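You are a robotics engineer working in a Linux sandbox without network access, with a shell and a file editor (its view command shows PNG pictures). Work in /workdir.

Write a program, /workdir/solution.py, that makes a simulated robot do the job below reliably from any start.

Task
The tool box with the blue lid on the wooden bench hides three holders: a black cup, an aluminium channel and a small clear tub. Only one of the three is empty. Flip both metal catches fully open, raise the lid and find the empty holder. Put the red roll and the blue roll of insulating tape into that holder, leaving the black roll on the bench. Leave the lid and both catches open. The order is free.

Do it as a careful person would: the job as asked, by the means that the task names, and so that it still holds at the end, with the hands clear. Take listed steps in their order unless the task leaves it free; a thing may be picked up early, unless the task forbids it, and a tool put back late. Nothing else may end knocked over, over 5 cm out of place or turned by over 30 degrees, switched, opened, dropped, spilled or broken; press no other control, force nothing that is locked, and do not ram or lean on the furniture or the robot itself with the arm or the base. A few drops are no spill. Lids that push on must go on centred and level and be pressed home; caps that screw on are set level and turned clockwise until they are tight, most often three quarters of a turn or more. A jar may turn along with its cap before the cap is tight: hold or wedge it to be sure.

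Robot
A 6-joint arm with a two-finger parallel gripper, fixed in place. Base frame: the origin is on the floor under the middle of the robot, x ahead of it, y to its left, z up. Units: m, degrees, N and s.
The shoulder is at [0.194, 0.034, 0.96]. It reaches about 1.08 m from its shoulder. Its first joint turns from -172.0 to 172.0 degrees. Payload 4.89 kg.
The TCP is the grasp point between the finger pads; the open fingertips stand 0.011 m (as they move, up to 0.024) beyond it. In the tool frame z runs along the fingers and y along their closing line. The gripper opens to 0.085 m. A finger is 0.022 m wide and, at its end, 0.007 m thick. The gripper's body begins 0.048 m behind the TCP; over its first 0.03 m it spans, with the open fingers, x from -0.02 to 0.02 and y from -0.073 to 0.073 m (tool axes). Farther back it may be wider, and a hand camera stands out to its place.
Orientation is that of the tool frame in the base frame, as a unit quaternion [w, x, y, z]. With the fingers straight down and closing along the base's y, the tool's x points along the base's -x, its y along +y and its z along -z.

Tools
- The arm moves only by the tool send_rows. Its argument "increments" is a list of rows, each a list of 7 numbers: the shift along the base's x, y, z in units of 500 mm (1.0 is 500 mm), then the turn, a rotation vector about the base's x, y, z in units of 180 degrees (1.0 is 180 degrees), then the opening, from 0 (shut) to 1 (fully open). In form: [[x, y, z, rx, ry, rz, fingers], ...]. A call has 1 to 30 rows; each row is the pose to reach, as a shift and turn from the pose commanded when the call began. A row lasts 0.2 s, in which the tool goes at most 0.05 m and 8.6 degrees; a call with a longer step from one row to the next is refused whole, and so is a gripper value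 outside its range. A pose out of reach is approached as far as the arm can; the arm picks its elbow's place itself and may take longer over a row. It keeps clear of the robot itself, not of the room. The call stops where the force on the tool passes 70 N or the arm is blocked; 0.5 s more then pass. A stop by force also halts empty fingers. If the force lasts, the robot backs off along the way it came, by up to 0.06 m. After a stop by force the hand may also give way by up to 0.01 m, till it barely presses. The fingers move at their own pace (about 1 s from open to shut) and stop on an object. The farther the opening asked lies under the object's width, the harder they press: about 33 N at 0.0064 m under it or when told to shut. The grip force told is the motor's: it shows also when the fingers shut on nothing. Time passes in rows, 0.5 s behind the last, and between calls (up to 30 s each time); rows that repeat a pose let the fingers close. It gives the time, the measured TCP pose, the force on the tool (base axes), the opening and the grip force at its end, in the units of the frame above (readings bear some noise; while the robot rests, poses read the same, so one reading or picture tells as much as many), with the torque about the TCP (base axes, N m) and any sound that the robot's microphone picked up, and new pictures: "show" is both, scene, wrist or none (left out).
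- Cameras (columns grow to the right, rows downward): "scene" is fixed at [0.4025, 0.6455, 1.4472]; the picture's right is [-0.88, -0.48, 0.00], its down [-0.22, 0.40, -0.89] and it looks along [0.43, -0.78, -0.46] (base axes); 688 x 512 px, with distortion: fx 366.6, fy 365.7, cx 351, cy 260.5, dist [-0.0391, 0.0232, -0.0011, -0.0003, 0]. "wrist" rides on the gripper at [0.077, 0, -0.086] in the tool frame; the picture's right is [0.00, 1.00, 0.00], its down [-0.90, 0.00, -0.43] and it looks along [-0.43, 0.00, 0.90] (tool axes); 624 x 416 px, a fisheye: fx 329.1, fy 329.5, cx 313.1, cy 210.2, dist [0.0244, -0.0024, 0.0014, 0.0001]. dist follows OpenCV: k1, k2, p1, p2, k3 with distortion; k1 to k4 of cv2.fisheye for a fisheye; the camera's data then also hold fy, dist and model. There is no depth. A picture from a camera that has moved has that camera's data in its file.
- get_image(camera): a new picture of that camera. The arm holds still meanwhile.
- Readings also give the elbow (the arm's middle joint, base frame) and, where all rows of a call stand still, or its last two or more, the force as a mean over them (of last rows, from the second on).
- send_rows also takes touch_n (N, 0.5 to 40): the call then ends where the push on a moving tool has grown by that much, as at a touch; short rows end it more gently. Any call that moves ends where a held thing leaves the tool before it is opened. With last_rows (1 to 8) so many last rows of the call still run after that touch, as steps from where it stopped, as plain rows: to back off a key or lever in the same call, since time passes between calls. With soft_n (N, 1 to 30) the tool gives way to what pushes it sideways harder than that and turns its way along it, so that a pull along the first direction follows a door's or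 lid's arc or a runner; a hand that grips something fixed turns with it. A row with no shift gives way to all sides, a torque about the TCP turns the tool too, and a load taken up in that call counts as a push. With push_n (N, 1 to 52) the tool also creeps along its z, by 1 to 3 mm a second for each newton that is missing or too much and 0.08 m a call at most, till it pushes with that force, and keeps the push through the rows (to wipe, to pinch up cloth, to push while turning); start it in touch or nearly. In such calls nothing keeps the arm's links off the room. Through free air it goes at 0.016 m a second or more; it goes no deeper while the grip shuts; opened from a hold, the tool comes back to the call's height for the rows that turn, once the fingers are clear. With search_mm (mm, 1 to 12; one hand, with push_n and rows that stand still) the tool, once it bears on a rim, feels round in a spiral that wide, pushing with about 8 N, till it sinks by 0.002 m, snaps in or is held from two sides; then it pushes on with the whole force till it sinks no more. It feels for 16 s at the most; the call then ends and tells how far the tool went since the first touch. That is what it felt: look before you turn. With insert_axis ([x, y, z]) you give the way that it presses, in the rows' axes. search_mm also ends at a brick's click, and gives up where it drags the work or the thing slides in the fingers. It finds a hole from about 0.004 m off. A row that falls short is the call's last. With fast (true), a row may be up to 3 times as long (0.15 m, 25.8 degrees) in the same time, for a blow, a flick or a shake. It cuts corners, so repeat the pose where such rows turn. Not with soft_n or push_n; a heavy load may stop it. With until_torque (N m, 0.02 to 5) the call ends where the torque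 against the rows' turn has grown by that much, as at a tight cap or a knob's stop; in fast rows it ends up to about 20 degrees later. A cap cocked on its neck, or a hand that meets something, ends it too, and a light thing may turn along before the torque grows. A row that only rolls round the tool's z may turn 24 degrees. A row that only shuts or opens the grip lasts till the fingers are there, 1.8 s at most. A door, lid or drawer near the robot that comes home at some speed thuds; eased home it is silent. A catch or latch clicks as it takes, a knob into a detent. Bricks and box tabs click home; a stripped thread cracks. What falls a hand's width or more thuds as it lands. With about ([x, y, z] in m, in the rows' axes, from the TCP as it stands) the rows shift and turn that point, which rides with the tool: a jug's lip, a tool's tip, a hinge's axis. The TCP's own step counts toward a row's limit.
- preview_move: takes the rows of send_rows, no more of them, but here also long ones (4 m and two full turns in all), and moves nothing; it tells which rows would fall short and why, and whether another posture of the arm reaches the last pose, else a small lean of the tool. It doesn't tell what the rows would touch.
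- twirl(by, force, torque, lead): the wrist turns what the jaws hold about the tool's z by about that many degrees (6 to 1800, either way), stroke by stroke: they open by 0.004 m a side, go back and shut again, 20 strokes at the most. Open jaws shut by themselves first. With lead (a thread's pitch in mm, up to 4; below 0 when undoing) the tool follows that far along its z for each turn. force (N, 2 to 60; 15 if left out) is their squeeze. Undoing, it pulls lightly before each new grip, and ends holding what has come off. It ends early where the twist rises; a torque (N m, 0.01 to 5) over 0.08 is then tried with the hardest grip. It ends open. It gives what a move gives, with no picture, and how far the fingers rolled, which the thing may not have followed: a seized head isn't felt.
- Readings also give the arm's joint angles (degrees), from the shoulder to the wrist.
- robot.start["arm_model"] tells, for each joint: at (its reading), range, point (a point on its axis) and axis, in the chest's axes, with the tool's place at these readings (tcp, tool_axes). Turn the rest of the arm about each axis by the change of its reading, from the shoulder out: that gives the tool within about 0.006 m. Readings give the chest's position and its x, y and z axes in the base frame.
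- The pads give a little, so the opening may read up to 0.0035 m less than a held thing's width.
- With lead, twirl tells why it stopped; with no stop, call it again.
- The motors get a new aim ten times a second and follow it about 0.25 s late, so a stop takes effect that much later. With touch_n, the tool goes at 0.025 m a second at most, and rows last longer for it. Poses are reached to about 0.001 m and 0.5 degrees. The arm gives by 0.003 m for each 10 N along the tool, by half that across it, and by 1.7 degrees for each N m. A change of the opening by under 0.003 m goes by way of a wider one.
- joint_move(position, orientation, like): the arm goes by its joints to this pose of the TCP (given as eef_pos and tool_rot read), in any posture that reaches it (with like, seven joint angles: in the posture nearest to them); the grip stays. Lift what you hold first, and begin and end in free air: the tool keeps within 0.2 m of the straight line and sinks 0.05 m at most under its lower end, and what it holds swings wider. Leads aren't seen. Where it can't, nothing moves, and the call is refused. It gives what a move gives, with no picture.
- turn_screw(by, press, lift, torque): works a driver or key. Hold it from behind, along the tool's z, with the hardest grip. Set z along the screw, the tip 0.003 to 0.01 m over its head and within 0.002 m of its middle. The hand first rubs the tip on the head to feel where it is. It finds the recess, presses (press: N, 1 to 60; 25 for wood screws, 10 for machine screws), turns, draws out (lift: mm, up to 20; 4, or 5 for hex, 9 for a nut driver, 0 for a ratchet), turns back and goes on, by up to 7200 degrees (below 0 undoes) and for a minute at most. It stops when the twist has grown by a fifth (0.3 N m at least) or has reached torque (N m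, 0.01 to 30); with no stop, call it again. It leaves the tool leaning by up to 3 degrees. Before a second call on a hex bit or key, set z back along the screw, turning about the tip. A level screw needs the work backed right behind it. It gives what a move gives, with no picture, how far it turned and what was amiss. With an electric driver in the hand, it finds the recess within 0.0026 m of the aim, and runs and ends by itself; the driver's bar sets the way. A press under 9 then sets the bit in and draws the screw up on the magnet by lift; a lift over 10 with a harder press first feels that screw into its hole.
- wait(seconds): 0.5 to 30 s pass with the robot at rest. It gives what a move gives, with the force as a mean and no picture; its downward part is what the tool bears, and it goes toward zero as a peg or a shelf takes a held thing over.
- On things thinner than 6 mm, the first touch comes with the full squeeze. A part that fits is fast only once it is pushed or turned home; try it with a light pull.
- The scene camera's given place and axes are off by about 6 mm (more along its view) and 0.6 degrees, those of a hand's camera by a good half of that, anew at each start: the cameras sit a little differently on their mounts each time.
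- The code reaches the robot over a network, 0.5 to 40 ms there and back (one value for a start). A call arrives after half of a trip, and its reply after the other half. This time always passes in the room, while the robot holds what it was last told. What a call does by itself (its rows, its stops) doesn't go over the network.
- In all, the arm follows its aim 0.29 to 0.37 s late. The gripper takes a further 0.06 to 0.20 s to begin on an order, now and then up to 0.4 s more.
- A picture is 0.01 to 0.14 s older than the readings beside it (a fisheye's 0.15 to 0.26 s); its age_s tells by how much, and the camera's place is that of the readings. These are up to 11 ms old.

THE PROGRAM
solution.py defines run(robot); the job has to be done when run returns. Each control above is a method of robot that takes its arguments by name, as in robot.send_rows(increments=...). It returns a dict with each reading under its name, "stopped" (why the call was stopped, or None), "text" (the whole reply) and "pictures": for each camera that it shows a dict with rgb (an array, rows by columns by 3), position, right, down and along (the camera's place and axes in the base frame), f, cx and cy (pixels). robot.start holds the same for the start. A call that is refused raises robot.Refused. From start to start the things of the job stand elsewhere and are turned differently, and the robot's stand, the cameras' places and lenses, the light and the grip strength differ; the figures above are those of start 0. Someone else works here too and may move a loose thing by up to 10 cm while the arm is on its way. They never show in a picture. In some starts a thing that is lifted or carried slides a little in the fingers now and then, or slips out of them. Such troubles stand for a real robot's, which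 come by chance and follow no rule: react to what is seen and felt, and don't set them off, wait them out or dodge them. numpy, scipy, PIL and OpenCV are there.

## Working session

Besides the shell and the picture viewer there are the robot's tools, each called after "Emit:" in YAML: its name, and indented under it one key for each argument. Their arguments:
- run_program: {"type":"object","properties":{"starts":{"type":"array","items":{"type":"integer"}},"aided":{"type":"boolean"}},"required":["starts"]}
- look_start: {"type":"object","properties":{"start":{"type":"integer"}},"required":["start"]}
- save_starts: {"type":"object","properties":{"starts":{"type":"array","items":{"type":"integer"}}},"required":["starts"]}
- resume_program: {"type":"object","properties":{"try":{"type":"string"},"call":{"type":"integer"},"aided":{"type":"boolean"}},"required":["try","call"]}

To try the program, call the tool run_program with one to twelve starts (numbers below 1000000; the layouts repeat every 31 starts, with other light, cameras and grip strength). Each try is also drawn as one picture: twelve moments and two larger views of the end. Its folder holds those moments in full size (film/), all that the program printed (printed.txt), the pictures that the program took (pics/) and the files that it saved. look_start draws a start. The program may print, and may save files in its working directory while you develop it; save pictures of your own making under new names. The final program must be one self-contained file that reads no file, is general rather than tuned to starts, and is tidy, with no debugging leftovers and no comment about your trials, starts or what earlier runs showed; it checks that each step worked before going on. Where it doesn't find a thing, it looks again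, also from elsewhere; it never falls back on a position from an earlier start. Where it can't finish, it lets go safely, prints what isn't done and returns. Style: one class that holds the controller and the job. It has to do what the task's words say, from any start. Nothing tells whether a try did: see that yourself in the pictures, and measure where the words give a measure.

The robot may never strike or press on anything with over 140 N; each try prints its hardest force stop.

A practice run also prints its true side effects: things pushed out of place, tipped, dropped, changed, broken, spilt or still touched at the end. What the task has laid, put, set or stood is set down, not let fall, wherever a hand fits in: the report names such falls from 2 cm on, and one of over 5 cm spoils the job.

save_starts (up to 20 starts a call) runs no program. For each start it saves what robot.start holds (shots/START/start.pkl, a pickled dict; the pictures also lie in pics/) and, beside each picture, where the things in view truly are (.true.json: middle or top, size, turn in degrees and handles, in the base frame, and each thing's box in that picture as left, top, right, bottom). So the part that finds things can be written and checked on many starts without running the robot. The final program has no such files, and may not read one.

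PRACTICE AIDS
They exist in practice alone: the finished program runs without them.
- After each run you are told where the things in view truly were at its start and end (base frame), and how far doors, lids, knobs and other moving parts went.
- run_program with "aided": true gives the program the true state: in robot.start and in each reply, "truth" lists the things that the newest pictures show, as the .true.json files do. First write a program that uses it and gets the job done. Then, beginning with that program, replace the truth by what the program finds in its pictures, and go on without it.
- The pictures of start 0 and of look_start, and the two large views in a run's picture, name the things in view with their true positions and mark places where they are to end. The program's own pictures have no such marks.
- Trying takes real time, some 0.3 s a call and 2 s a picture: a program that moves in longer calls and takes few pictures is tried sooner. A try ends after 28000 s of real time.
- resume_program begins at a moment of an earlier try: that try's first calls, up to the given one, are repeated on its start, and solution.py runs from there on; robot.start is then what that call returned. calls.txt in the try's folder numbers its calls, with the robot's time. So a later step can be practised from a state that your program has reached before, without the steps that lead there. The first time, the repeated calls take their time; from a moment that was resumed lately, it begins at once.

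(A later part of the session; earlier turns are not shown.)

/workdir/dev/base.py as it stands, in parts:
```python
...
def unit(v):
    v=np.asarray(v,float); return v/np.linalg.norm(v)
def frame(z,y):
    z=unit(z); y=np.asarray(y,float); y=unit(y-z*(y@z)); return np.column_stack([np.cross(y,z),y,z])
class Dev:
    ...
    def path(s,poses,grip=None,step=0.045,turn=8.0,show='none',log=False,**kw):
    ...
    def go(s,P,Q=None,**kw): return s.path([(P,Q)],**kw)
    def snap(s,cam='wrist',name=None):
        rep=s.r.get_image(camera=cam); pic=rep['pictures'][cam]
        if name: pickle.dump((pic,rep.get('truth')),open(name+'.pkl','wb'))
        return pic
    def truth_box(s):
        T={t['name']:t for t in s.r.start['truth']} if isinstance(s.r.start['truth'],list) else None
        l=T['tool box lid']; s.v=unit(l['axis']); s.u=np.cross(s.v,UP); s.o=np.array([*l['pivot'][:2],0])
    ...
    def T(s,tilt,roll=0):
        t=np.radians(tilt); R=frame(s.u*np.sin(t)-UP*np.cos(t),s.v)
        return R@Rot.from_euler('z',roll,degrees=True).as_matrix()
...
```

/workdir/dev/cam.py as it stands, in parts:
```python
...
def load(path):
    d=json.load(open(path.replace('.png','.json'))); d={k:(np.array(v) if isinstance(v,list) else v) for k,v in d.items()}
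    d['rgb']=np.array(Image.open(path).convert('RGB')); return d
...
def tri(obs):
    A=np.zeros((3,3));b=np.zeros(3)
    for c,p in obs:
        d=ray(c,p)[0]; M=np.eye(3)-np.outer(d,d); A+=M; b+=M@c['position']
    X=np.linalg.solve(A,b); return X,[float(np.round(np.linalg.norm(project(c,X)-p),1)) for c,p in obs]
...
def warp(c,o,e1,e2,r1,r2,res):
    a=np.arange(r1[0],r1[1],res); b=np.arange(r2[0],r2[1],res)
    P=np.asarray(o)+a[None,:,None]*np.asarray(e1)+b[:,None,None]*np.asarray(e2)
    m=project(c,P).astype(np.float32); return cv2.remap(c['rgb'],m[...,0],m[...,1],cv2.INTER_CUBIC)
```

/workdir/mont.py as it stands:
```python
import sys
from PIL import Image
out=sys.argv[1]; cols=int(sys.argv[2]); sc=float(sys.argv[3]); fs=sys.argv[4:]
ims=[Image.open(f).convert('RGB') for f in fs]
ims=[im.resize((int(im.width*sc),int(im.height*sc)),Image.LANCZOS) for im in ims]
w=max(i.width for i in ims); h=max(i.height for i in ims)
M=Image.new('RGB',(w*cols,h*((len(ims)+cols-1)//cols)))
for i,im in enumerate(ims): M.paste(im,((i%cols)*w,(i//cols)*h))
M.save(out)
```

View /workdir/v/m.png

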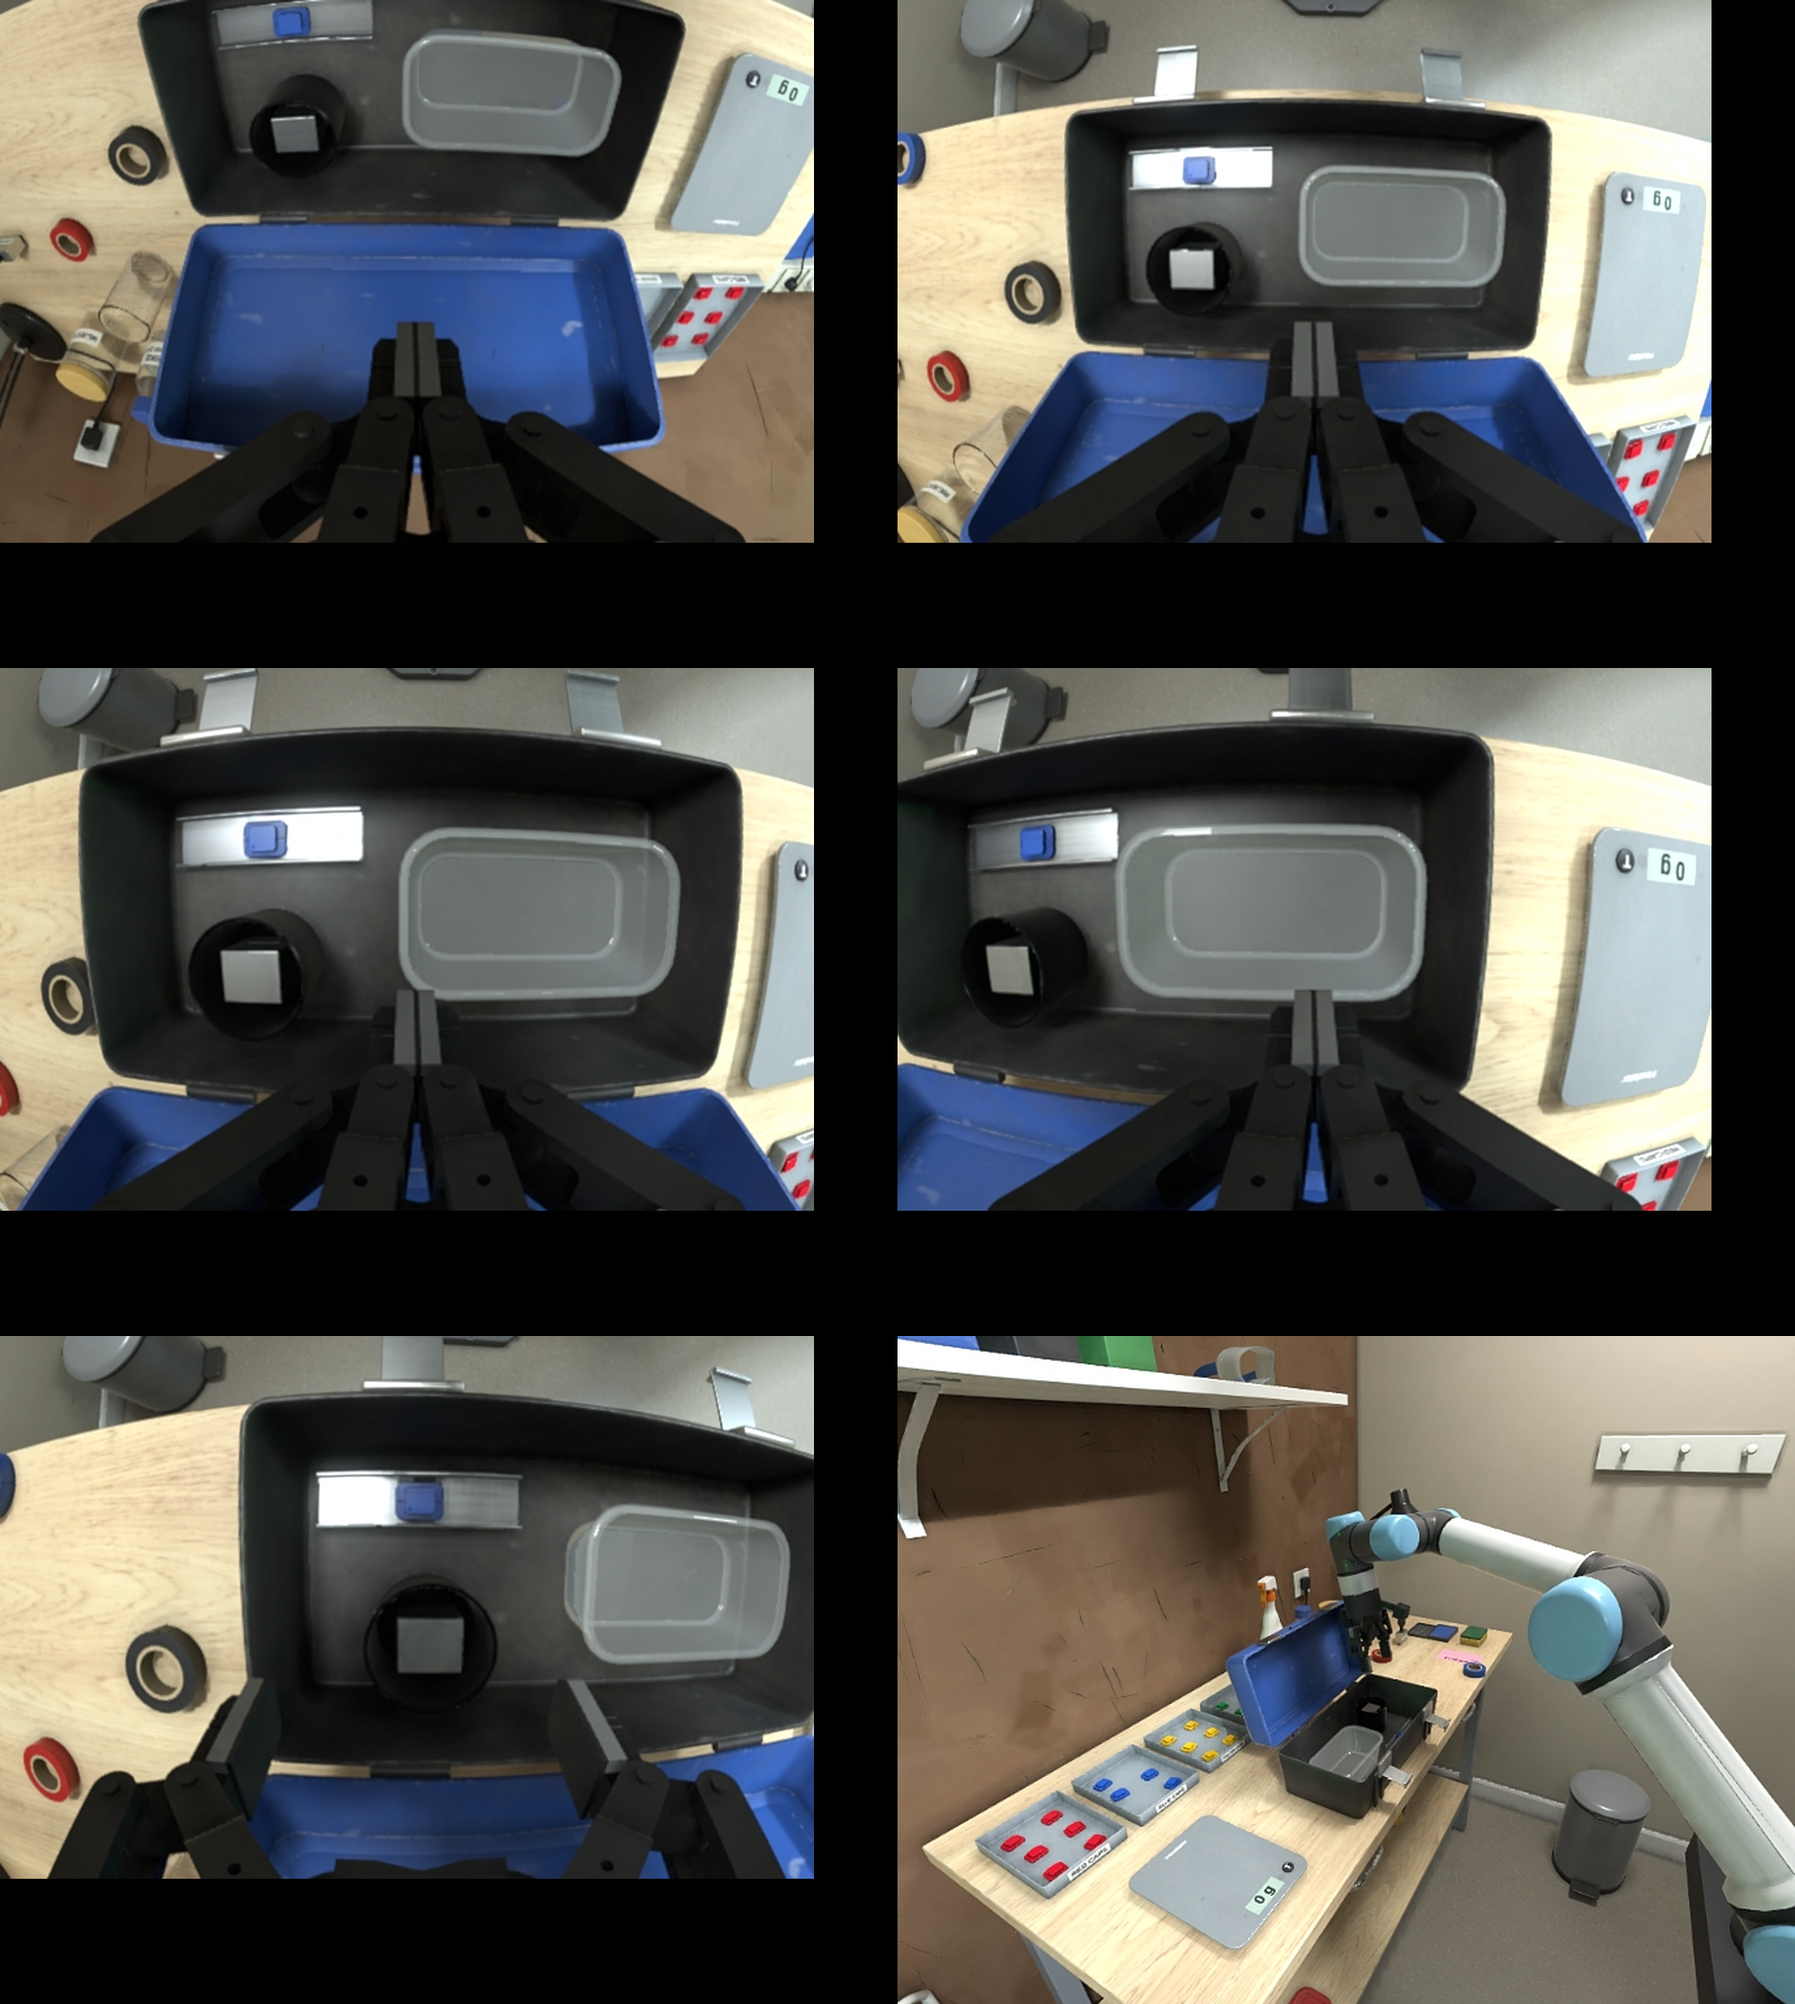

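```bash
cd /workdir; cat > /tmp/t2.py <<'E'
import json,pickle,numpy as np
for s in range(31):
    tapes=[];T={}
    for c in ['scene','wrist']:
        for t in json.load(open(f'shots/{s}/pics/000_{c}.true.json'))['things']:
            if 'tape' in t['name']:
                if t['centre'] not in tapes: tapes.append(t['centre'])
            else: T[t['name']]=t
    l=T['tool box lid']; v=np.array(l['axis']); u=np.cross(v,[0,0,1]); o=np.array(l['pivot'])
    b=np.array([0.06,0,0])-o
    print(s,'base %.2f %.2f'%(b@u,b@v),' | '.join('u %.3f v %.3f r %.3f'%((np.array(t)-o)@u,(np.array(t)-o)@v,np.hypot(t[0]-0.06,t[1])) for t in tapes))
E
python3 /tmp/t2.py; ls runs/005_start0/pics/*.png | tail -6
cat > /tmp/t3.py <<'E'
import sys,glob; sys.path.insert(0,'dev')
from cam import *
fs=sorted(glob.glob('runs/005_start0/pics/*.png'))[-6:]
C=[load(f) for f in fs]
def grid(im,r1,r2,res,st=0.02):
    im=im.copy()
    for a in np.arange(np.ceil(r1[0]/st)*st,r1[1],st):
        x=int((a-r1[0])/res); cv2.line(im,(x,0),(x,12),(255,0,0),1); cv2.putText(im,'%d'%round(a*1000),(x-10,24),0,0.35,(255,0,0))
    for b in np.arange(np.ceil(r2[0]/st)*st,r2[1],st):
        y=int((b-r2[0])/res); cv2.line(im,(0,y),(12,y),(255,0,0),1); cv2.putText(im,'%d'%round(b*1000),(14,y+4),0,0.35,(255,0,0))
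    return im
r1=(-.19,.19); r2=(-0.01,.19); res=0.0005
ims=[[grid(warp(C[k],[0.863,-0.071,z],[0,-1,0],[-1,0,0],r1,r2,res),r1,r2,res) for k in (1,3)] for z in (0.856,0.912)]
ims.append([grid(warp(C[k],[0.863,-0.071,z],[0,-1,0],[-1,0,0],r1,r2,res),r1,r2,res) for k,r1,z in ((1,r1,0.944),(4,(0.0,0.38),0.869))])
Image.fromarray(np.vstack([np.hstack(i) for i in ims])).save('v/m.png')
E
python3 /tmp/t3.py
```

```text
0 base -0.80 0.07 u -0.178 v -0.476 r 0.828 | u 0.090 v -0.444 r 1.029
1 base -0.87 0.03 u -0.113 v -0.259 r 0.809 | u -0.148 v -0.393 r 0.834
2 base -0.75 -0.28 u 0.069 v -0.300 r 0.820 | u 0.053 v -0.467 r 0.825
3 base -0.82 0.03 u -0.042 v -0.462 r 0.917 | u 0.013 v -0.366 r 0.920
4 base -0.82 0.03 u -0.164 v -0.302 r 0.733 | u -0.181 v -0.413 r 0.774
5 base -0.87 -0.02 u -0.146 v -0.351 r 0.793 | u -0.045 v -0.460 r 0.931
6 base -0.82 0.03 u -0.170 v -0.389 r 0.770 | u -0.007 v -0.368 r 0.902
7 base -0.87 0.03 u -0.122 v -0.250 r 0.796 | u -0.170 v -0.365 r 0.800
8 base -0.87 0.03 u -0.125 v -0.275 r 0.803 | u -0.149 v -0.379 r 0.827
9 base -0.70 -0.33 u -0.159 v -0.267 r 0.546 | u 0.120 v -0.436 r 0.828
10 base -0.87 -0.02 u 0.050 v -0.195 r 0.934 | u -0.052 v -0.432 r 0.913
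11 base -0.87 -0.02 u -0.154 v -0.414 r 0.814 | u 0.057 v -0.467 r 1.025
12 base -0.82 -0.02 u -0.061 v -0.477 r 0.883 | u -0.158 v -0.447 r 0.785
13 base -0.87 0.03 u -0.175 v -0.362 r 0.795 | u 0.058 v -0.375 r 1.009
14 base -0.82 -0.02 u -0.181 v -0.428 r 0.755 | u -0.040 v -0.436 r 0.881
15 base -0.82 -0.02 u -0.171 v -0.333 r 0.718 | u -0.026 v -0.435 r 0.893
16 base -0.87 -0.02 u -0.180 v -0.290 r 0.738 | u -0.104 v -0.395 r 0.850
17 base -0.82 -0.02 u -0.004 v -0.452 r 0.920 | u -0.101 v -0.460 r 0.840
18 base -0.87 -0.02 u -0.170 v -0.382 r 0.785 | u -0.045 v -0.432 r 0.918
19 base -0.87 -0.02 u -0.136 v -0.458 r 0.852 | u -0.175 v -0.346 r 0.766
20 base -0.82 -0.02 u -0.163 v -0.274 r 0.702 | u 0.097 v -0.450 r 1.009
21 base -0.87 -0.02 u -0.104 v -0.317 r 0.819 | u 0.020 v -0.365 r 0.951
22 base -0.70 -0.33 u 0.065 v -0.247 r 0.770 | u 0.132 v -0.453 r 0.842
23 base -0.82 0.03 u 0.045 v -0.405 r 0.965 | u -0.133 v -0.463 r 0.842
24 base -0.82 0.03 u 0.073 v -0.242 r 0.931 | u -0.170 v -0.332 r 0.741
25 base -0.82 0.03 u -0.170 v -0.372 r 0.761 | u -0.033 v -0.471 r 0.929
26 base -0.70 -0.33 u -0.118 v -0.368 r 0.584 | u 0.106 v -0.474 r 0.820
27 base -0.87 0.03 u -0.106 v -0.260 r 0.815 | u -0.168 v -0.420 r 0.831
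28 base -0.87 0.03 u -0.124 v -0.273 r 0.803 | u -0.097 v -0.412 r 0.887
29 base -0.82 -0.02 u -0.168 v -0.244 r 0.688 | u -0.082 v -0.413 r 0.833
30 base -0.82 0.03 u -0.111 v -0.469 r 0.863 | u 0.060 v -0.368 r 0.963
runs/005_start0/pics/066_wrist.png
runs/005_start0/pics/069_wrist.png
runs/005_start0/pics/071_wrist.png
runs/005_start0/pics/073_wrist.png
runs/005_start0/pics/075_wrist.png
runs/005_start0/pics/076_scene.png
```

View /workdir/v/m.png

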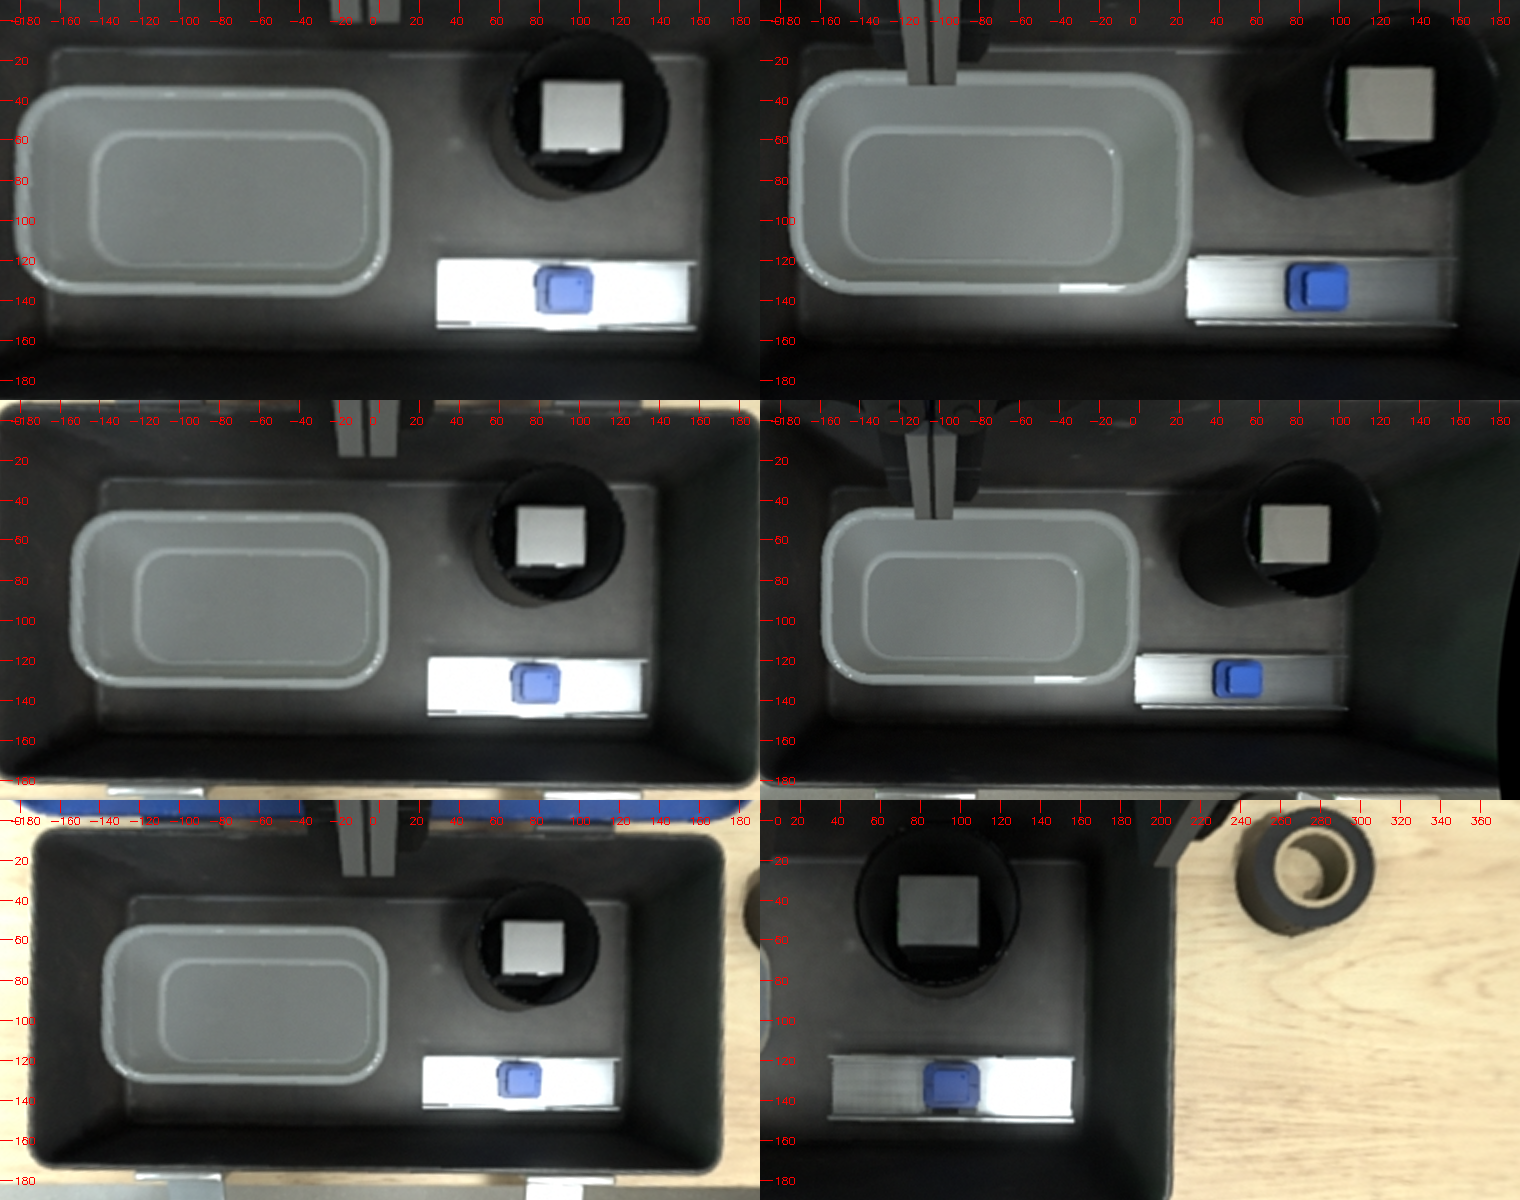

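```bash
cd /workdir; cat > /tmp/t4.py <<'E'
import sys,glob; sys.path.insert(0,'dev')
from cam import *
def boxcam(s):
    c=load(f'shots/{s}/pics/000_scene.png')
    l=[t for t in json.load(open(f'shots/{s}/pics/000_scene.true.json'))['things'] if 'lid' in t['name']][0]
    v=np.array(l['axis']); v/=np.linalg.norm(v); u=np.cross(v,[0,0,1]); M=np.array([u,v,[0,0,1]]); o=np.array([*l['pivot'][:2],0])
    c['position']=M@(c['position']-o)
    for k in ('right','down','along'): c[k]=M@c[k]
    return c
C={s:boxcam(s) for s in (0,3,5,2,9)}
def t(n,**o): X,e=tri([(C[int(k[1:])],np.array(p,float)) for k,p in o.items()]); print(n,X.round(3),e)
t('shelf corner',s0=(345,49),s3=(358,208),s5=(352,216),s9=(227,38))
t('lamp head',s0=(390,148),s3=(438,306),s5=(417,298))
t('spray top',s0=(284,185),s3=(320,312),s5=(319,302),s2=(476,166))
t('stamp top',s0=(386,217),s3=(415,387),s2=(527,298))
t('bench front right',s0=(471,228),s3=(529,470),s5=(478,417),s9=(402,234))
E
python3 /tmp/t4.py
cat > dev/e4.py <<'E'
def run(robot):
    d=Dev(robot); d.truth_box()
    c=robot.start['pictures']['scene']
    P=c['position']+0.30*c['along']+0.12*c['down']
    z=np.array([0,0,-1.]); h=unit([c['along'][0],c['along'][1],0])
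    d.go([0.5,0.0,1.25])
    for name,y,g in (('a',h,0.5),('b',c['right'],0.5),('c',c['right'],0.2),('d',c['right'],1)):
        d.go(P,frame(z,y if name=='a' else -y),grip=g); d.path([(d.p,None)]*5); pickle.dump((d.p,d.R,d.snap('scene')),open(name+'.pkl','wb'))
E
cat dev/base.py dev/e4.py > solution.py
```

```text
shelf corner [ 0.169 -0.386  1.522] [3.6, 1.9, 3.7, 8.4]
lamp head [ 0.119 -0.654  1.186] [0.9, 4.4, 2.8]
spray top [ 0.312 -0.225  1.123] [3.1, 1.2, 2.2, 4.4]
stamp top [ 0.092 -0.574  0.932] [2.0, 0.8, 4.1]
bench front right [-0.203 -0.825  0.855] [2.1, 0.7, 2.8, 4.3]
```

Emit:
run_program:
  starts: [0]
  aided: true

```text
start 0: the program ran to its end; ended at 22 s after 13 calls; force stops 0; side effects: none; picture: runs/006_start0/film.png
truly, at the start (base frame, m): left tool box catch middle [0.673, 0.031, 0.951], turned to 0.0 degrees (shut 0.0, open 100.0); right tool box catch middle [0.673, -0.171, 0.951], turned to 0.0 degrees (shut 0.0, open 100.0); tool box lid middle [0.767, -0.07, 0.986], turned to -0.0 degrees (shut 0.0, open 105.0); insulating tape middle [0.683, -0.546, 0.859], turned 174.0 degrees; insulating tape middle [0.951, -0.514, 0.859], turned -129.0 degrees
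truly, at the end (base frame, m): left tool box catch middle [0.673, 0.031, 0.951], turned to 0.0 degrees (shut 0.0, open 100.0); right tool box catch middle [0.673, -0.171, 0.951], turned to 0.0 degrees (shut 0.0, open 100.0); tool box lid middle [0.767, -0.07, 0.986], turned to -0.0 degrees (shut 0.0, open 105.0); insulating tape middle [0.683, -0.546, 0.859], turned 174.0 degrees
truly, parts that move: left tool box catch turns from 0 (shut) to 100 (open) degrees: 0 at the start, 0 to 0 on the way, 0 at the end; right tool box catch turns from 0 (shut) to 100 (open) degrees: 0 at the start, 0 to 0 on the way, 0 at the end; tool box lid turns from 0 (shut) to 105 (open) degrees: -0 at the start, -0 to -0 on the way, -0 at the end; bench scale tare button slides from 0 (shut) to 2 (open) mm: -0 at the start, -0 to -0 on the way, -0 at the end
```

```bash
cd /workdir; cat > /tmp/t5.py <<'E'
import sys,glob; sys.path.insert(0,'dev')
from cam import *
d=sorted(glob.glob('runs/*'))[-1]
def grid(im,r1,r2,res,st=0.02):
    im=im.copy()
    for a in np.arange(np.ceil(r1[0]/st)*st,r1[1],st):
        x=int((a-r1[0])/res); im[::6,x]=(255,0,0); cv2.putText(im,'%d'%round(a*1000),(x-10,im.shape[0]-4),0,0.35,(255,0,0))
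    for b in np.arange(np.ceil(r2[0]/st)*st,r2[1],st):
        y=int((b-r2[0])/res); im[y,::6]=(255,0,0); cv2.putText(im,'%d'%round(b*1000),(4,y+4),0,0.35,(255,0,0))
    return im
ims=[]
for n in 'abcd':
    p,R,c=pickle.load(open(f'{d}/{n}.pkl','rb')); c['rgb']=(255*(c['rgb']/255)**0.6).astype(np.uint8)
    r1=(-.11,.13) if n=='a' else (-.1,.1); r2=(-.24,.04)
    ims.append(grid(warp(c,p,R[:,0 if n=='a' else 1],R[:,2],r1,r2,0.0005),r1,r2,0.0005))
Image.fromarray(np.hstack(ims)).save('v/m.png')
E
python3 /tmp/t5.py
```

```text
(no output)
```

View /workdir/v/m.png

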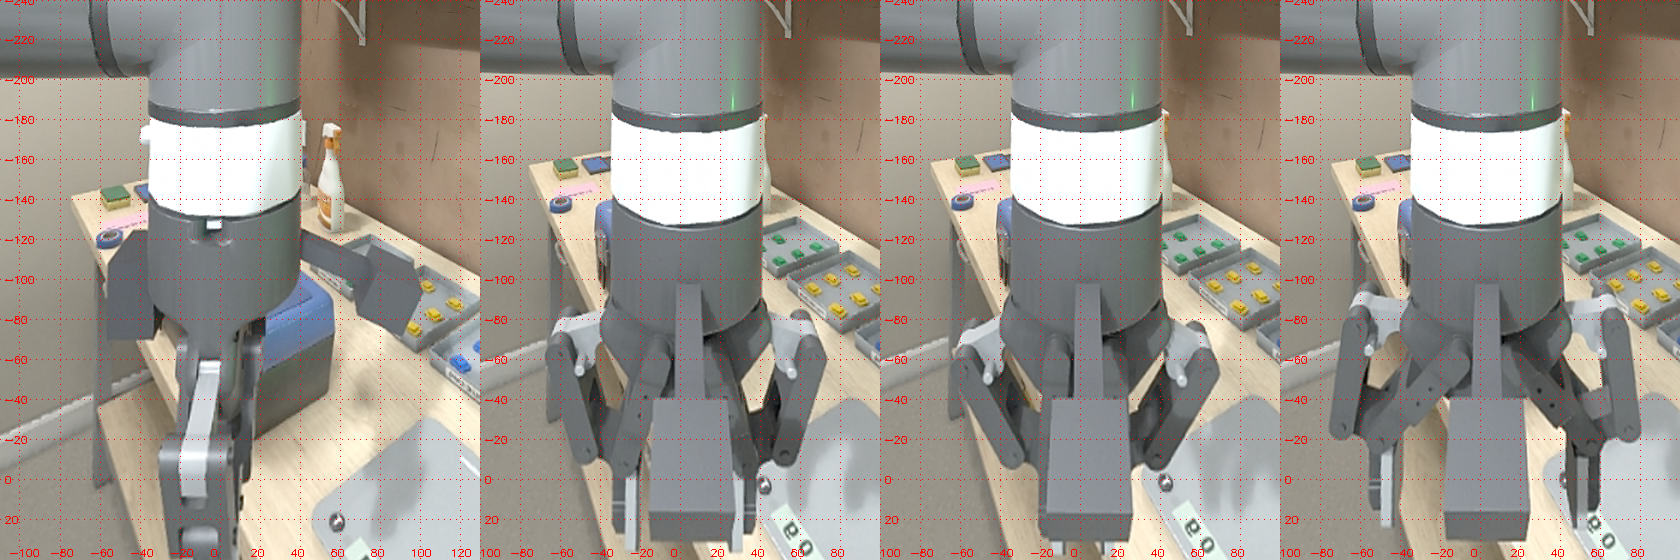

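```bash
cd /workdir; cat > dev/collect.py <<'E'
import numpy as np, cv2, pickle
from scipy.spatial.transform import Rotation
np.set_printoptions(suppress=True,precision=4)
UP=np.array([0,0,1.]); TOOL,WRIST,SIDE=0.2421,0.1,0.1338; EYE=np.array([0.077,0,-0.086])
def unit(v):
    v=np.asarray(v,float); return v/np.linalg.norm(v)
def heading(yaw): return np.array([np.cos(yaw),np.sin(yaw),0])
def hand(yaw,lean,flip=False):
    t=np.radians(lean); z=heading(yaw)*np.sin(t)-UP*np.cos(t); y=heading(yaw+np.pi/2)*(-1 if flip else 1)
    return np.column_stack([np.cross(y,z),y,z])
class Dev:
    def __init__(s,robot):
        s.r=robot; s.take(robot.start); s.grip=1; s.sh=np.array([0.06,0,0.96]); s.data=[]
    def take(s,rep):
        s.rep=rep; s.p=np.array(rep['eef_pos']); q=rep['tool_rot']
        s.R=Rotation.from_quat(q,scalar_first=True).as_matrix(); s.gap=rep['finger_gap']; s.F=np.array(rep['contact_force'])
        return rep
    def arm(s,p,z):
        w=p-TOOL*z-s.sh; q1=np.arctan2(w[1],w[0])-np.arcsin(min(1,SIDE/np.hypot(w[0],w[1])))
        n=heading(q1+np.pi/2); a=unit(np.cross(z,n)); return np.linalg.norm(w-WRIST*a-SIDE*n),-a
    def spin(s,p,R):
        x0=s.arm(p,R[:,2])[1]; return np.arctan2(R[:,0]@np.cross(R[:,2],x0),R[:,0]@x0)
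    def spun(s,p,z,q):
        x0=s.arm(p,z)[1]; x=x0*np.cos(q)+np.cross(z,x0)*np.sin(q); return np.column_stack([x,np.cross(z,x),z])
    def path(s,poses,grip=None,step=0.045,rest=0,**kw):
        if grip is not None: s.grip=grip
        pts=[]; p,R=s.p,s.R
        for P,Q in poses:
            Q=R if Q is None else Q; a,b=s.spin(p,R),s.spin(P,Q)
            turn=np.arccos(np.clip(R[:,2]@Q[:,2],-1,1))+abs(b-a)+2*np.linalg.norm(P-p)
            n=max(1,int(np.ceil(max(np.linalg.norm(P-p)/step,np.degrees(turn)/7.5))))
            for t in np.arange(1,n+1)/n:
                x=p+(P-p)*t; pts.append((x,s.spun(x,unit(R[:,2]*(1-t)+Q[:,2]*t),a+(b-a)*t)))
            p,R=P,Q
        pts+=[pts[-1]]*rest
        for ch in np.array_split(np.arange(len(pts)),-(-len(pts)//22)):
            rows=[[*((pts[i][0]-s.p)/0.5),*(Rotation.from_matrix(pts[i][1]@s.R.T).as_rotvec()/np.pi),s.grip] for i in ch]
            rep=s.take(s.r.send_rows(increments=np.array(rows).tolist(),**kw))
            if rep['stopped']:
                if 'touch_n' not in kw: s.log('STOP')
                break
        return rep
    def go(s,P,Q=None,**kw): return s.path([(np.asarray(P),Q)],**kw)
    def rel(s,pts,**kw):
        return s.take(s.r.send_rows(increments=[[*((du*s.u+dz*UP)/0.5).tolist(),0,0,0,s.grip] for du,dz in pts],**kw))
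    def snap(s,tag,cam='wrist'):
        rep=s.r.get_image(camera=cam); s.data.append((tag,rep['pictures'][cam],rep.get('truth'),s.p,s.R)); return rep
    def truth_box(s,truth):
        l={t['name']:t for t in truth}['tool box lid']; s.v=unit(l['axis']); s.u=np.cross(s.v,UP); s.o=np.array([*l['pivot'][:2],0]); s.yaw=np.arctan2(s.u[1],s.u[0])
    def B(s,u,v,z): return s.o+u*s.u+v*s.v+z*UP
    def loc(s,p=None):
        d=(s.p if p is None else np.asarray(p))-s.o; return np.round([d@s.u,d@s.v,d[2]],4)
    def log(s,tag=''):
        extra=[l[:70] for l in s.rep['text'].split('\n') if not l.startswith(('clock','eef','tool_rot','contact','torque','finger','joint','elbow','chest'))]
        print(tag,s.loc(),'F',np.round([s.F@s.u,s.F@s.v,s.F[2]],1),'gap',s.gap,s.rep['joint angles'][3:],extra or '')
    def view(s,tag,C,lean,spin,yaw_off=0):
        yaw=np.arctan2(*(C-s.sh)[1::-1])+np.radians(yaw_off)
        while True:
            z=hand(yaw,lean)[:,2]; R=s.spun(C,z,np.radians(spin)); p=C-R@EYE; R=s.spun(p,z,np.radians(spin))
            if s.arm(p,z)[0]<0.80: break
            C=C-0.01*heading(yaw)
        s.go(p,R,rest=2); s.log(tag); return s.snap(tag)
    def catch(d,v,du=0):
        def tip(th,a=0.047,b=0.006):
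            t=np.radians(th); return np.array([-0.182-a*np.sin(t)-b*np.cos(t),0.923+a*np.cos(t)-b*np.sin(t)])
        d.path([(d.B(-0.199+du,v,1.04),hand(d.yaw,0)),(d.B(-0.199+du,v,1.003),None)],grip=0,rest=1)
        d.go(d.B(-0.199+du,v,0.985),touch_n=3,step=0.002); d.log('touch')
        d.rel([tip(t)-tip(0)+[0,-0.002*(1-t/70)] for t in (0,4,8,12,16,20,25,30,35,40,45,50)]); d.log('50')
        q=d.loc()
        d.path([(d.B(q[0]-0.005,v,q[2]+0.006),None),(d.B(q[0]-0.005,v,0.995),None),(d.B(-0.220+du,v,0.995),None)],step=0.01)
        d.path([(d.B(tip(t,0.049,-0.004)[0]-0.002+du,v,tip(t,0.049,-0.004)[1]+0.024),None) for t in (50,60,70,80,90,100,112)],touch_n=5,step=0.004); d.log('end')
        d.go(d.B(-0.235,v,1.04))
    def lid(d,b=65):
        R=hand(d.yaw,b)
        def tcp(u,z): return d.B(u,0,z)-R@np.array([-0.011,0,0.024])
        d.path([(d.B(-0.24,0,1.02),R),(tcp(-0.20,0.937),R)],rest=1); d.log('front')
        d.go(tcp(-0.17,0.937),touch_n=2,step=0.002); d.log('wall')
        def lip(ph,r=(-0.180,0.001)):
            t=np.radians(ph); return np.array([r[0]*np.cos(t)+r[1]*np.sin(t),0.944-r[0]*np.sin(t)+r[1]*np.cos(t)])
        d.rel([(-0.001,0)]+[lip(p)-lip(0)+(-0.001,0.008) for p in [0,1,2,4]+list(range(7,62,3))]); d.log('lifted')
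        d.rel([lip(p)-lip(61) for p in range(62,86,1)]); d.log('over')
def run(robot):
    d=Dev(robot); d.truth_box(robot.start['truth']); d.data.append(('start',robot.start['pictures']['scene'],robot.start['truth'],d.p,d.R))
    d.view('boxA',d.B(-0.25,0,1.28),-5,0)
    d.view('boxB',d.B(-0.16,0.08,1.28),10,80)
    d.view('boxC',d.B(-0.09,0,1.30),25,165)
    d.view('areaA',d.B(-0.05,-0.36,1.28),25,165)
    d.view('areaB',d.B(0.08,-0.24,1.20),35,165)
    d.view('areaC',d.B(0.08,-0.47,1.18),35,165)
    d.view('areaD',d.B(-0.18,-0.47,1.22),35,165)
    d.view('areaE',d.B(-0.18,-0.22,1.22),15,70)
    d.view('boxD',d.B(-0.26,0,1.15),0,0)
    du=[-0.003,0,0.003][int(abs(d.p[0]*1e4))%3]; print('du',du)
    d.catch(-0.101,du); d.catch(0.101,du); d.view('catches',d.B(-0.26,0,1.2),0,0); d.lid()
    d.view('openA',d.B(-0.2,0,1.28),-5,0)
    d.view('openB',d.B(-0.09,0,1.27),25,165)
    d.view('openC',d.B(-0.07,0.075,1.17),15,165)
    d.view('openD',d.B(-0.06,-0.09,1.17),20,165)
    pickle.dump(d.data,open('data.pkl','wb'))
E
cp dev/collect.py solution.py
```

```text
(no output)
```

Emit:
run_program:
  starts: [9,10]
  aided: true

```text
start 9: the program ran to its end; ended at 95 s after 45 calls; force stops 0; side effects: none; picture: runs/007_start9/film.png
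truly, at the start (base frame, m): left tool box catch middle [0.573, 0.431, 0.951], turned to 0.0 degrees (shut 0.0, open 100.0); right tool box catch middle [0.573, 0.229, 0.951], turned to 0.0 degrees (shut 0.0, open 100.0); tool box lid middle [0.667, 0.33, 0.986], turned to -0.0 degrees (shut 0.0, open 105.0); insulating tape middle [0.602, 0.063, 0.859], turned -147.0 degrees; insulating tape middle [0.881, -0.106, 0.859], turned 88.0 degrees
truly, at the end (base frame, m): left tool box catch middle [0.553, 0.431, 0.913], turned to 100.0 degrees (shut 0.0, open 100.0); right tool box catch middle [0.552, 0.229, 0.913], turned to 100.0 degrees (shut 0.0, open 100.0); tool box lid middle [0.825, 0.33, 1.024], turned to 105.0 degrees (shut 0.0, open 105.0); insulating tape middle [0.602, 0.063, 0.859], turned -147.0 degrees; spare parts box middle [0.671, 0.405, 0.884], turned -90.0 degrees; insulating tape middle [0.881, -0.106, 0.859], turned 88.0 degrees; fifty millimetre setting block middle [0.705, 0.24, 0.883], turned -90.0 degrees; sorting cup middle [0.705, 0.24, 0.886], turned -90.0 degrees; blue plastic cap middle [0.625, 0.235, 0.861], turned -90.0 degrees; aluminium channel middle [0.625, 0.235, 0.86], turned -90.0 degrees; tool box middle [0.671, 0.33, 0.896], turned -90.0 degrees; insulating tape middle [0.74, 0.05, 0.859], turned -90.0 degrees; lab beaker middle [0.915, -0.01, 0.897], turned -90.0 degrees; spray cleaner trigger middle [1.067, 0.134, 1.075], turned to -0.0 degrees (shut 0.0, open 20.0); yellow plastic cap middle [0.95, 0.491, 0.859], turned -101.0 degrees; left side bench drawer middle [0.753, 0.504, 0.728], slid to 0.0 (shut 0.0, open 0.415)
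truly, parts that move: left tool box catch turns from 0 (shut) to 100 (open) degrees: 0 at the start, 0 to 100 on the way, 100 at the end; right tool box catch turns from 0 (shut) to 100 (open) degrees: 0 at the start, 0 to 100 on the way, 100 at the end; tool box lid turns from 0 (shut) to 105 (open) degrees: -0 at the start, -0 to 105 on the way, 105 at the end; bench scale tare button slides from 0 (shut) to 2 (open) mm: -0 at the start, -0 to -0 on the way, -0 at the end; spray cleaner trigger turns from 0 (shut) to 20 (open) degrees: -0 at the start, -0 to -0 on the way, -0 at the end; right side bench drawer slides from 0 (shut) to 415 (open) mm: 0 at the start, 0 to 0 on the way, 0 at the end; left side bench drawer slides from 0 (shut) to 415 (open) mm: 0 at the start, 0 to 0 on the way, 0 at the end
164.8] ['mean force: [0.08, -0.74, 0.28]']
areaB [ 0.068  -0.2479  1.085 ] F [0.1 0.  0.7] gap 0.0852 [85.5, 142.7, 82.4, 165.3] ['mean force: [0.82, 0.27, 0.01]']
areaC [ 0.0644 -0.4752  1.0666] F [-0.1 -0.5 -0.9] gap 0.0852 [86.4, 145.6, 83.0, 165.1] ['mean force: [0.07, -0.25, 0.21]']
areaD [-0.1926 -0.4642  1.105 ] F [-0.1  1.3 -0.4] gap 0.0852 [121.1, 141.8, 78.7, 164.8] ['mean force: [-0.89, 0.14, -0.19]']
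areaE [-0.1376 -0.2903  1.1387] F [ 0.5 -0.1  0.1] gap 0.0852 [96.0, 109.4, 83.6, 69.9] ['mean force: [-0.05, 0.52, 0.0]']
boxD [-0.1892  0.0305  1.0639] F [ 0.2 -0.5 -0.5] gap 0.0852 [82.0, 98.9, 90.0, 0.1] ['mean force: [-0.16, 0.47, -0.08]']
du -0.003
touch [-0.2017 -0.1004  0.9948] F [-0.3 -0.8  0.6] gap 0.0 [102.2, 111.4, 90.1, 10.7] ['stopped in row 7: the force on the tool changed by as much as was aske']
50 [-0.2357 -0.1004  0.9733] F [-1.9  0.3  2.1] gap 0.0 [108.9, 115.2, 90.1, 11.4] 
end [-0.2354 -0.1014  0.9408] F [0.3 1.1 0.9] gap 0.0 [111.9, 120.3, 90.1, 11.3] ['stopped in row 22: the force on the tool changed by as much as was ask']
touch [-0.2021  0.1012  0.995 ] F [ 0.  -0.9 -0.1] gap 0.0 [82.9, 106.4, 90.0, 29.0] ['stopped in row 7: the force on the tool changed by as much as was aske']
50 [-0.2353  0.1016  0.9733] F [0.4 0.1 0.3] gap 0.0 [89.7, 111.0, 90.1, 30.6] 
end [-0.2364  0.1009  0.9407] F [0.2 0.8 0.4] gap 0.0 [92.6, 115.5, 90.1, 30.6] ['stopped in row 22: the force on the tool changed by as much as was ask']
catches [-0.1894  0.03    1.1144] F [ 0.3 -0.6  0. ] gap 0.0 [75.3, 91.6, 89.8, 0.0] ['mean force: [0.22, -0.16, 0.37]']
front [-0.2262  0.0003  0.9377] F [-0.3 -0.1 -1. ] gap 0.0 [129.8, 221.6, 120.6, 16.0] 
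wall [-0.2057  0.      0.9367] F [ 0.3 -0.3 -0.1] gap 0.0 [127.6, 220.9, 119.1, 15.1] ['stopped in row 13: the force on the tool changed by as much as was ask']
lifted [-0.1131  0.0004  1.1027] F [-0.8 -1.1  1.9] gap 0.0 [111.8, 191.8, 114.1, 12.1] 
over [-0.0416  0.0004  1.124 ] F [-0.2  0.4 -0.5] gap 0.0 [100.9, 186.4, 111.1, 10.4] 
openA [-0.1343  0.0226  1.1879] F [-0.3  0.7  0.2] gap 0.0 [47.6, 70.3, 91.0, -0.3] ['mean force: [-0.42, 0.13, 0.44]']
openB [-0.1168 -0.0198  1.1595] F [-0.2 -0.8  0.5] gap 0.0 [88.0, 120.7, 83.7, 164.9] ['mean force: [-0.23, 0.09, 0.06]']
openC [-0.1114  0.0429  1.0665] F [-1.3 -0.7 -0.8] gap 0.0 [83.4, 117.7, 87.0, 164.9] ['mean force: [0.29, 0.62, -0.08]']
openD [-0.0984 -0.1095  1.0634] F [-0.5  1.8  0.1] gap 0.0 [97.5, 127.0, 84.9, 164.7] ['mean force: [0.19, -0.81, -0.33]']

start 10: the program ran to its end; ended at 92 s after 45 calls; force stops 0; side effects: none; picture: runs/007_start10/film.png
truly, at the start (base frame, m): left tool box catch middle [0.454, 0.569, 0.951], turned to 0.0 degrees (shut 0.0, open 100.0); right tool box catch middle [0.597, 0.426, 0.951], turned to 0.0 degrees (shut 0.0, open 100.0); tool box lid middle [0.592, 0.564, 0.986], turned to -0.0 degrees (shut 0.0, open 105.0); insulating tape middle [0.83, 0.528, 0.859], turned -124.0 degrees; insulating tape middle [0.926, 0.289, 0.859], turned 116.0 degrees
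truly, at the end (base frame, m): left tool box catch middle [0.439, 0.553, 0.913], turned to 100.0 degrees (shut 0.0, open 100.0); right tool box catch middle [0.581, 0.411, 0.913], turned to 100.0 degrees (shut 0.0, open 100.0); tool box lid middle [0.703, 0.675, 1.024], turned to 105.0 degrees (shut 0.0, open 105.0); insulating tape middle [0.83, 0.528, 0.859], turned -124.0 degrees; spare parts box middle [0.54, 0.619, 0.884], turned -45.0 degrees; insulating tape middle [0.926, 0.289, 0.859], turned 116.0 degrees; fifty millimetre setting block middle [0.682, 0.527, 0.883], turned -45.0 degrees; sorting cup middle [0.682, 0.527, 0.886], turned -45.0 degrees; tool box middle [0.593, 0.566, 0.896], turned -45.0 degrees; aluminium channel middle [0.628, 0.466, 0.86], turned -45.0 degrees; insulating tape middle [0.841, 0.418, 0.859], turned -45.0 degrees; lab beaker middle [1.007, 0.499, 0.897], turned -45.0 degrees; green cap tray middle [0.859, 0.782, 0.863], turned -45.0 degrees; left side bench drawer middle [0.529, 0.748, 0.728], slid to 0.0 (shut 0.0, open 0.415)
truly, parts that move: left tool box catch turns from 0 (shut) to 100 (open) degrees: 0 at the start, 0 to 100 on the way, 100 at the end; right tool box catch turns from 0 (shut) to 100 (open) degrees: 0 at the start, 0 to 100 on the way, 100 at the end; tool box lid turns from 0 (shut) to 105 (open) degrees: -0 at the start, -0 to 105 on the way, 105 at the end; spray cleaner trigger turns from 0 (shut) to 20 (open) degrees: -0 at the start, -0 to -0 on the way, -0 at the end; right side bench drawer slides from 0 (shut) to 415 (open) mm: 0 at the start, 0 to 0 on the way, 0 at the end; left side bench drawer slides from 0 (shut) to 415 (open) mm: 0 at the start, 0 to 0 on the way, 0 at the end; bench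 scale tare button slides from 0 (shut) to 2 (open) mm: -0 at the start, -0 to -0 on the way, -0 at the end
.16]']
areaB [ 0.0626 -0.2455  1.0851] F [-1.   0.1  0.6] gap 0.0849 [38.1, 124.2, 84.1, 165.1] ['mean force: [0.4, 0.49, 0.4]']
areaC [ 0.0174 -0.453   1.0653] F [ 0.8  0.7 -0.2] gap 0.0849 [28.5, 121.4, 84.4, 164.8] ['mean force: [0.53, -0.42, 0.01]']
areaD [-0.1936 -0.4695  1.1046] F [-0.3 -0.3 -0.7] gap 0.0849 [76.5, 138.1, 83.2, 165.2] ['mean force: [-0.99, -0.43, -0.13]']
areaE [-0.1701 -0.3023  1.1412] F [ 0.3 -0.   0.6] gap 0.0849 [62.3, 102.9, 85.5, 70.2] ['mean force: [-0.3, 0.07, -0.38]']
boxD [-0.1843 -0.0127  1.0637] F [0.7 0.6 0.7] gap 0.0849 [71.0, 96.3, 89.9, -0.1] ['mean force: [-0.2, 0.2, 0.05]']
du -0.003
touch [-0.2014 -0.102   0.9948] F [ 0.6 -0.5 -0.1] gap 0.0002 [80.7, 105.9, 90.1, -18.5] ['stopped in row 7: the force on the tool changed by as much as was aske']
50 [-0.2361 -0.1015  0.9728] F [-2.5 -0.4  1.7] gap 0.0002 [89.2, 110.8, 90.1, -19.4] 
end [-0.2362 -0.0996  0.9407] F [ 0.7 -0.3  0.7] gap 0.0002 [92.0, 115.3, 90.1, -19.2] ['stopped in row 22: the force on the tool changed by as much as was ask']
touch [-0.2018  0.1017  0.9947] F [0.6 0.8 0.7] gap 0.0002 [79.4, 105.5, 90.0, -1.0] ['stopped in row 7: the force on the tool changed by as much as was aske']
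50 [-0.2354  0.102   0.9722] F [-1.9  0.2  0.1] gap 0.0002 [87.8, 110.5, 90.1, -1.0] 
end [-0.2348  0.1012  0.9405] F [ 0.7 -0.1  0.1] gap 0.0002 [90.4, 114.7, 90.0, -1.1] ['stopped in row 22: the force on the tool changed by as much as was ask']
catches [-0.1838 -0.0123  1.1129] F [0.6 0.3 0.7] gap 0.0002 [63.9, 88.9, 89.9, 0.5] ['mean force: [0.32, -0.04, 0.37]']
front [-0.2265 -0.0001  0.9382] F [-0.7  0.3  0. ] gap 0.0002 [128.2, 224.4, 76.2, -6.9] 
wall [-0.2056  0.0005  0.9371] F [-1.3  0.5  0. ] gap 0.0002 [124.7, 222.3, 76.9, -6.6] ['stopped in row 13: the force on the tool changed by as much as was ask']
lifted [-0.113   0.0001  1.1028] F [-0.5 -0.1  1.3] gap 0.0002 [104.4, 191.7, 79.2, -5.4] 
over [-0.0409 -0.0006  1.124 ] F [-0.2 -0.2 -0.5] gap 0.0002 [90.0, 183.9, 80.4, -4.9] 
openA [-0.1428 -0.012   1.1876] F [0.2 0.2 0.3] gap 0.0002 [27.4, 62.5, 90.9, 0.3] ['mean force: [-0.68, -0.76, 0.25]']
openB [-0.1225 -0.0071  1.1599] F [-0.1 -0.3 -0.1] gap 0.0002 [72.7, 117.4, 84.8, 165.0] ['mean force: [0.09, -0.02, 0.01]']
openC [-0.1213  0.0614  1.0665] F [ 0.  -0.7 -1.1] gap 0.0002 [72.4, 114.0, 87.0, 164.9] ['mean force: [-0.22, 0.3, -0.32]']
openD [-0.1032 -0.094   1.0621] F [ 0.1  0.9 -0.6] gap 0.0002 [74.7, 121.6, 86.4, 165.2] ['mean force: [0.09, -0.31, 0.07]']
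```

```bash
cd /workdir; python3 mont.py v/m.png 4 0.75 $(ls runs/007_start10/pics/*wrist.png | tail -14); ls runs/007_start10/film; python3 -c "
from PIL import Image
im=Image.open('runs/007_start10/film.png'); print(im.size); w,h=im.size; im.crop((0,int(h*0.55),w,h)).save('v/m2.png')"
```

```text
00_0s.png
01_7s.png
02_19s.png
03_29s.png
04_35s.png
05_42s.png
06_57s.png
07_64s.png
08_72s.png
09_78s.png
10_90s.png
11_92s.png
(1280, 1000)
```

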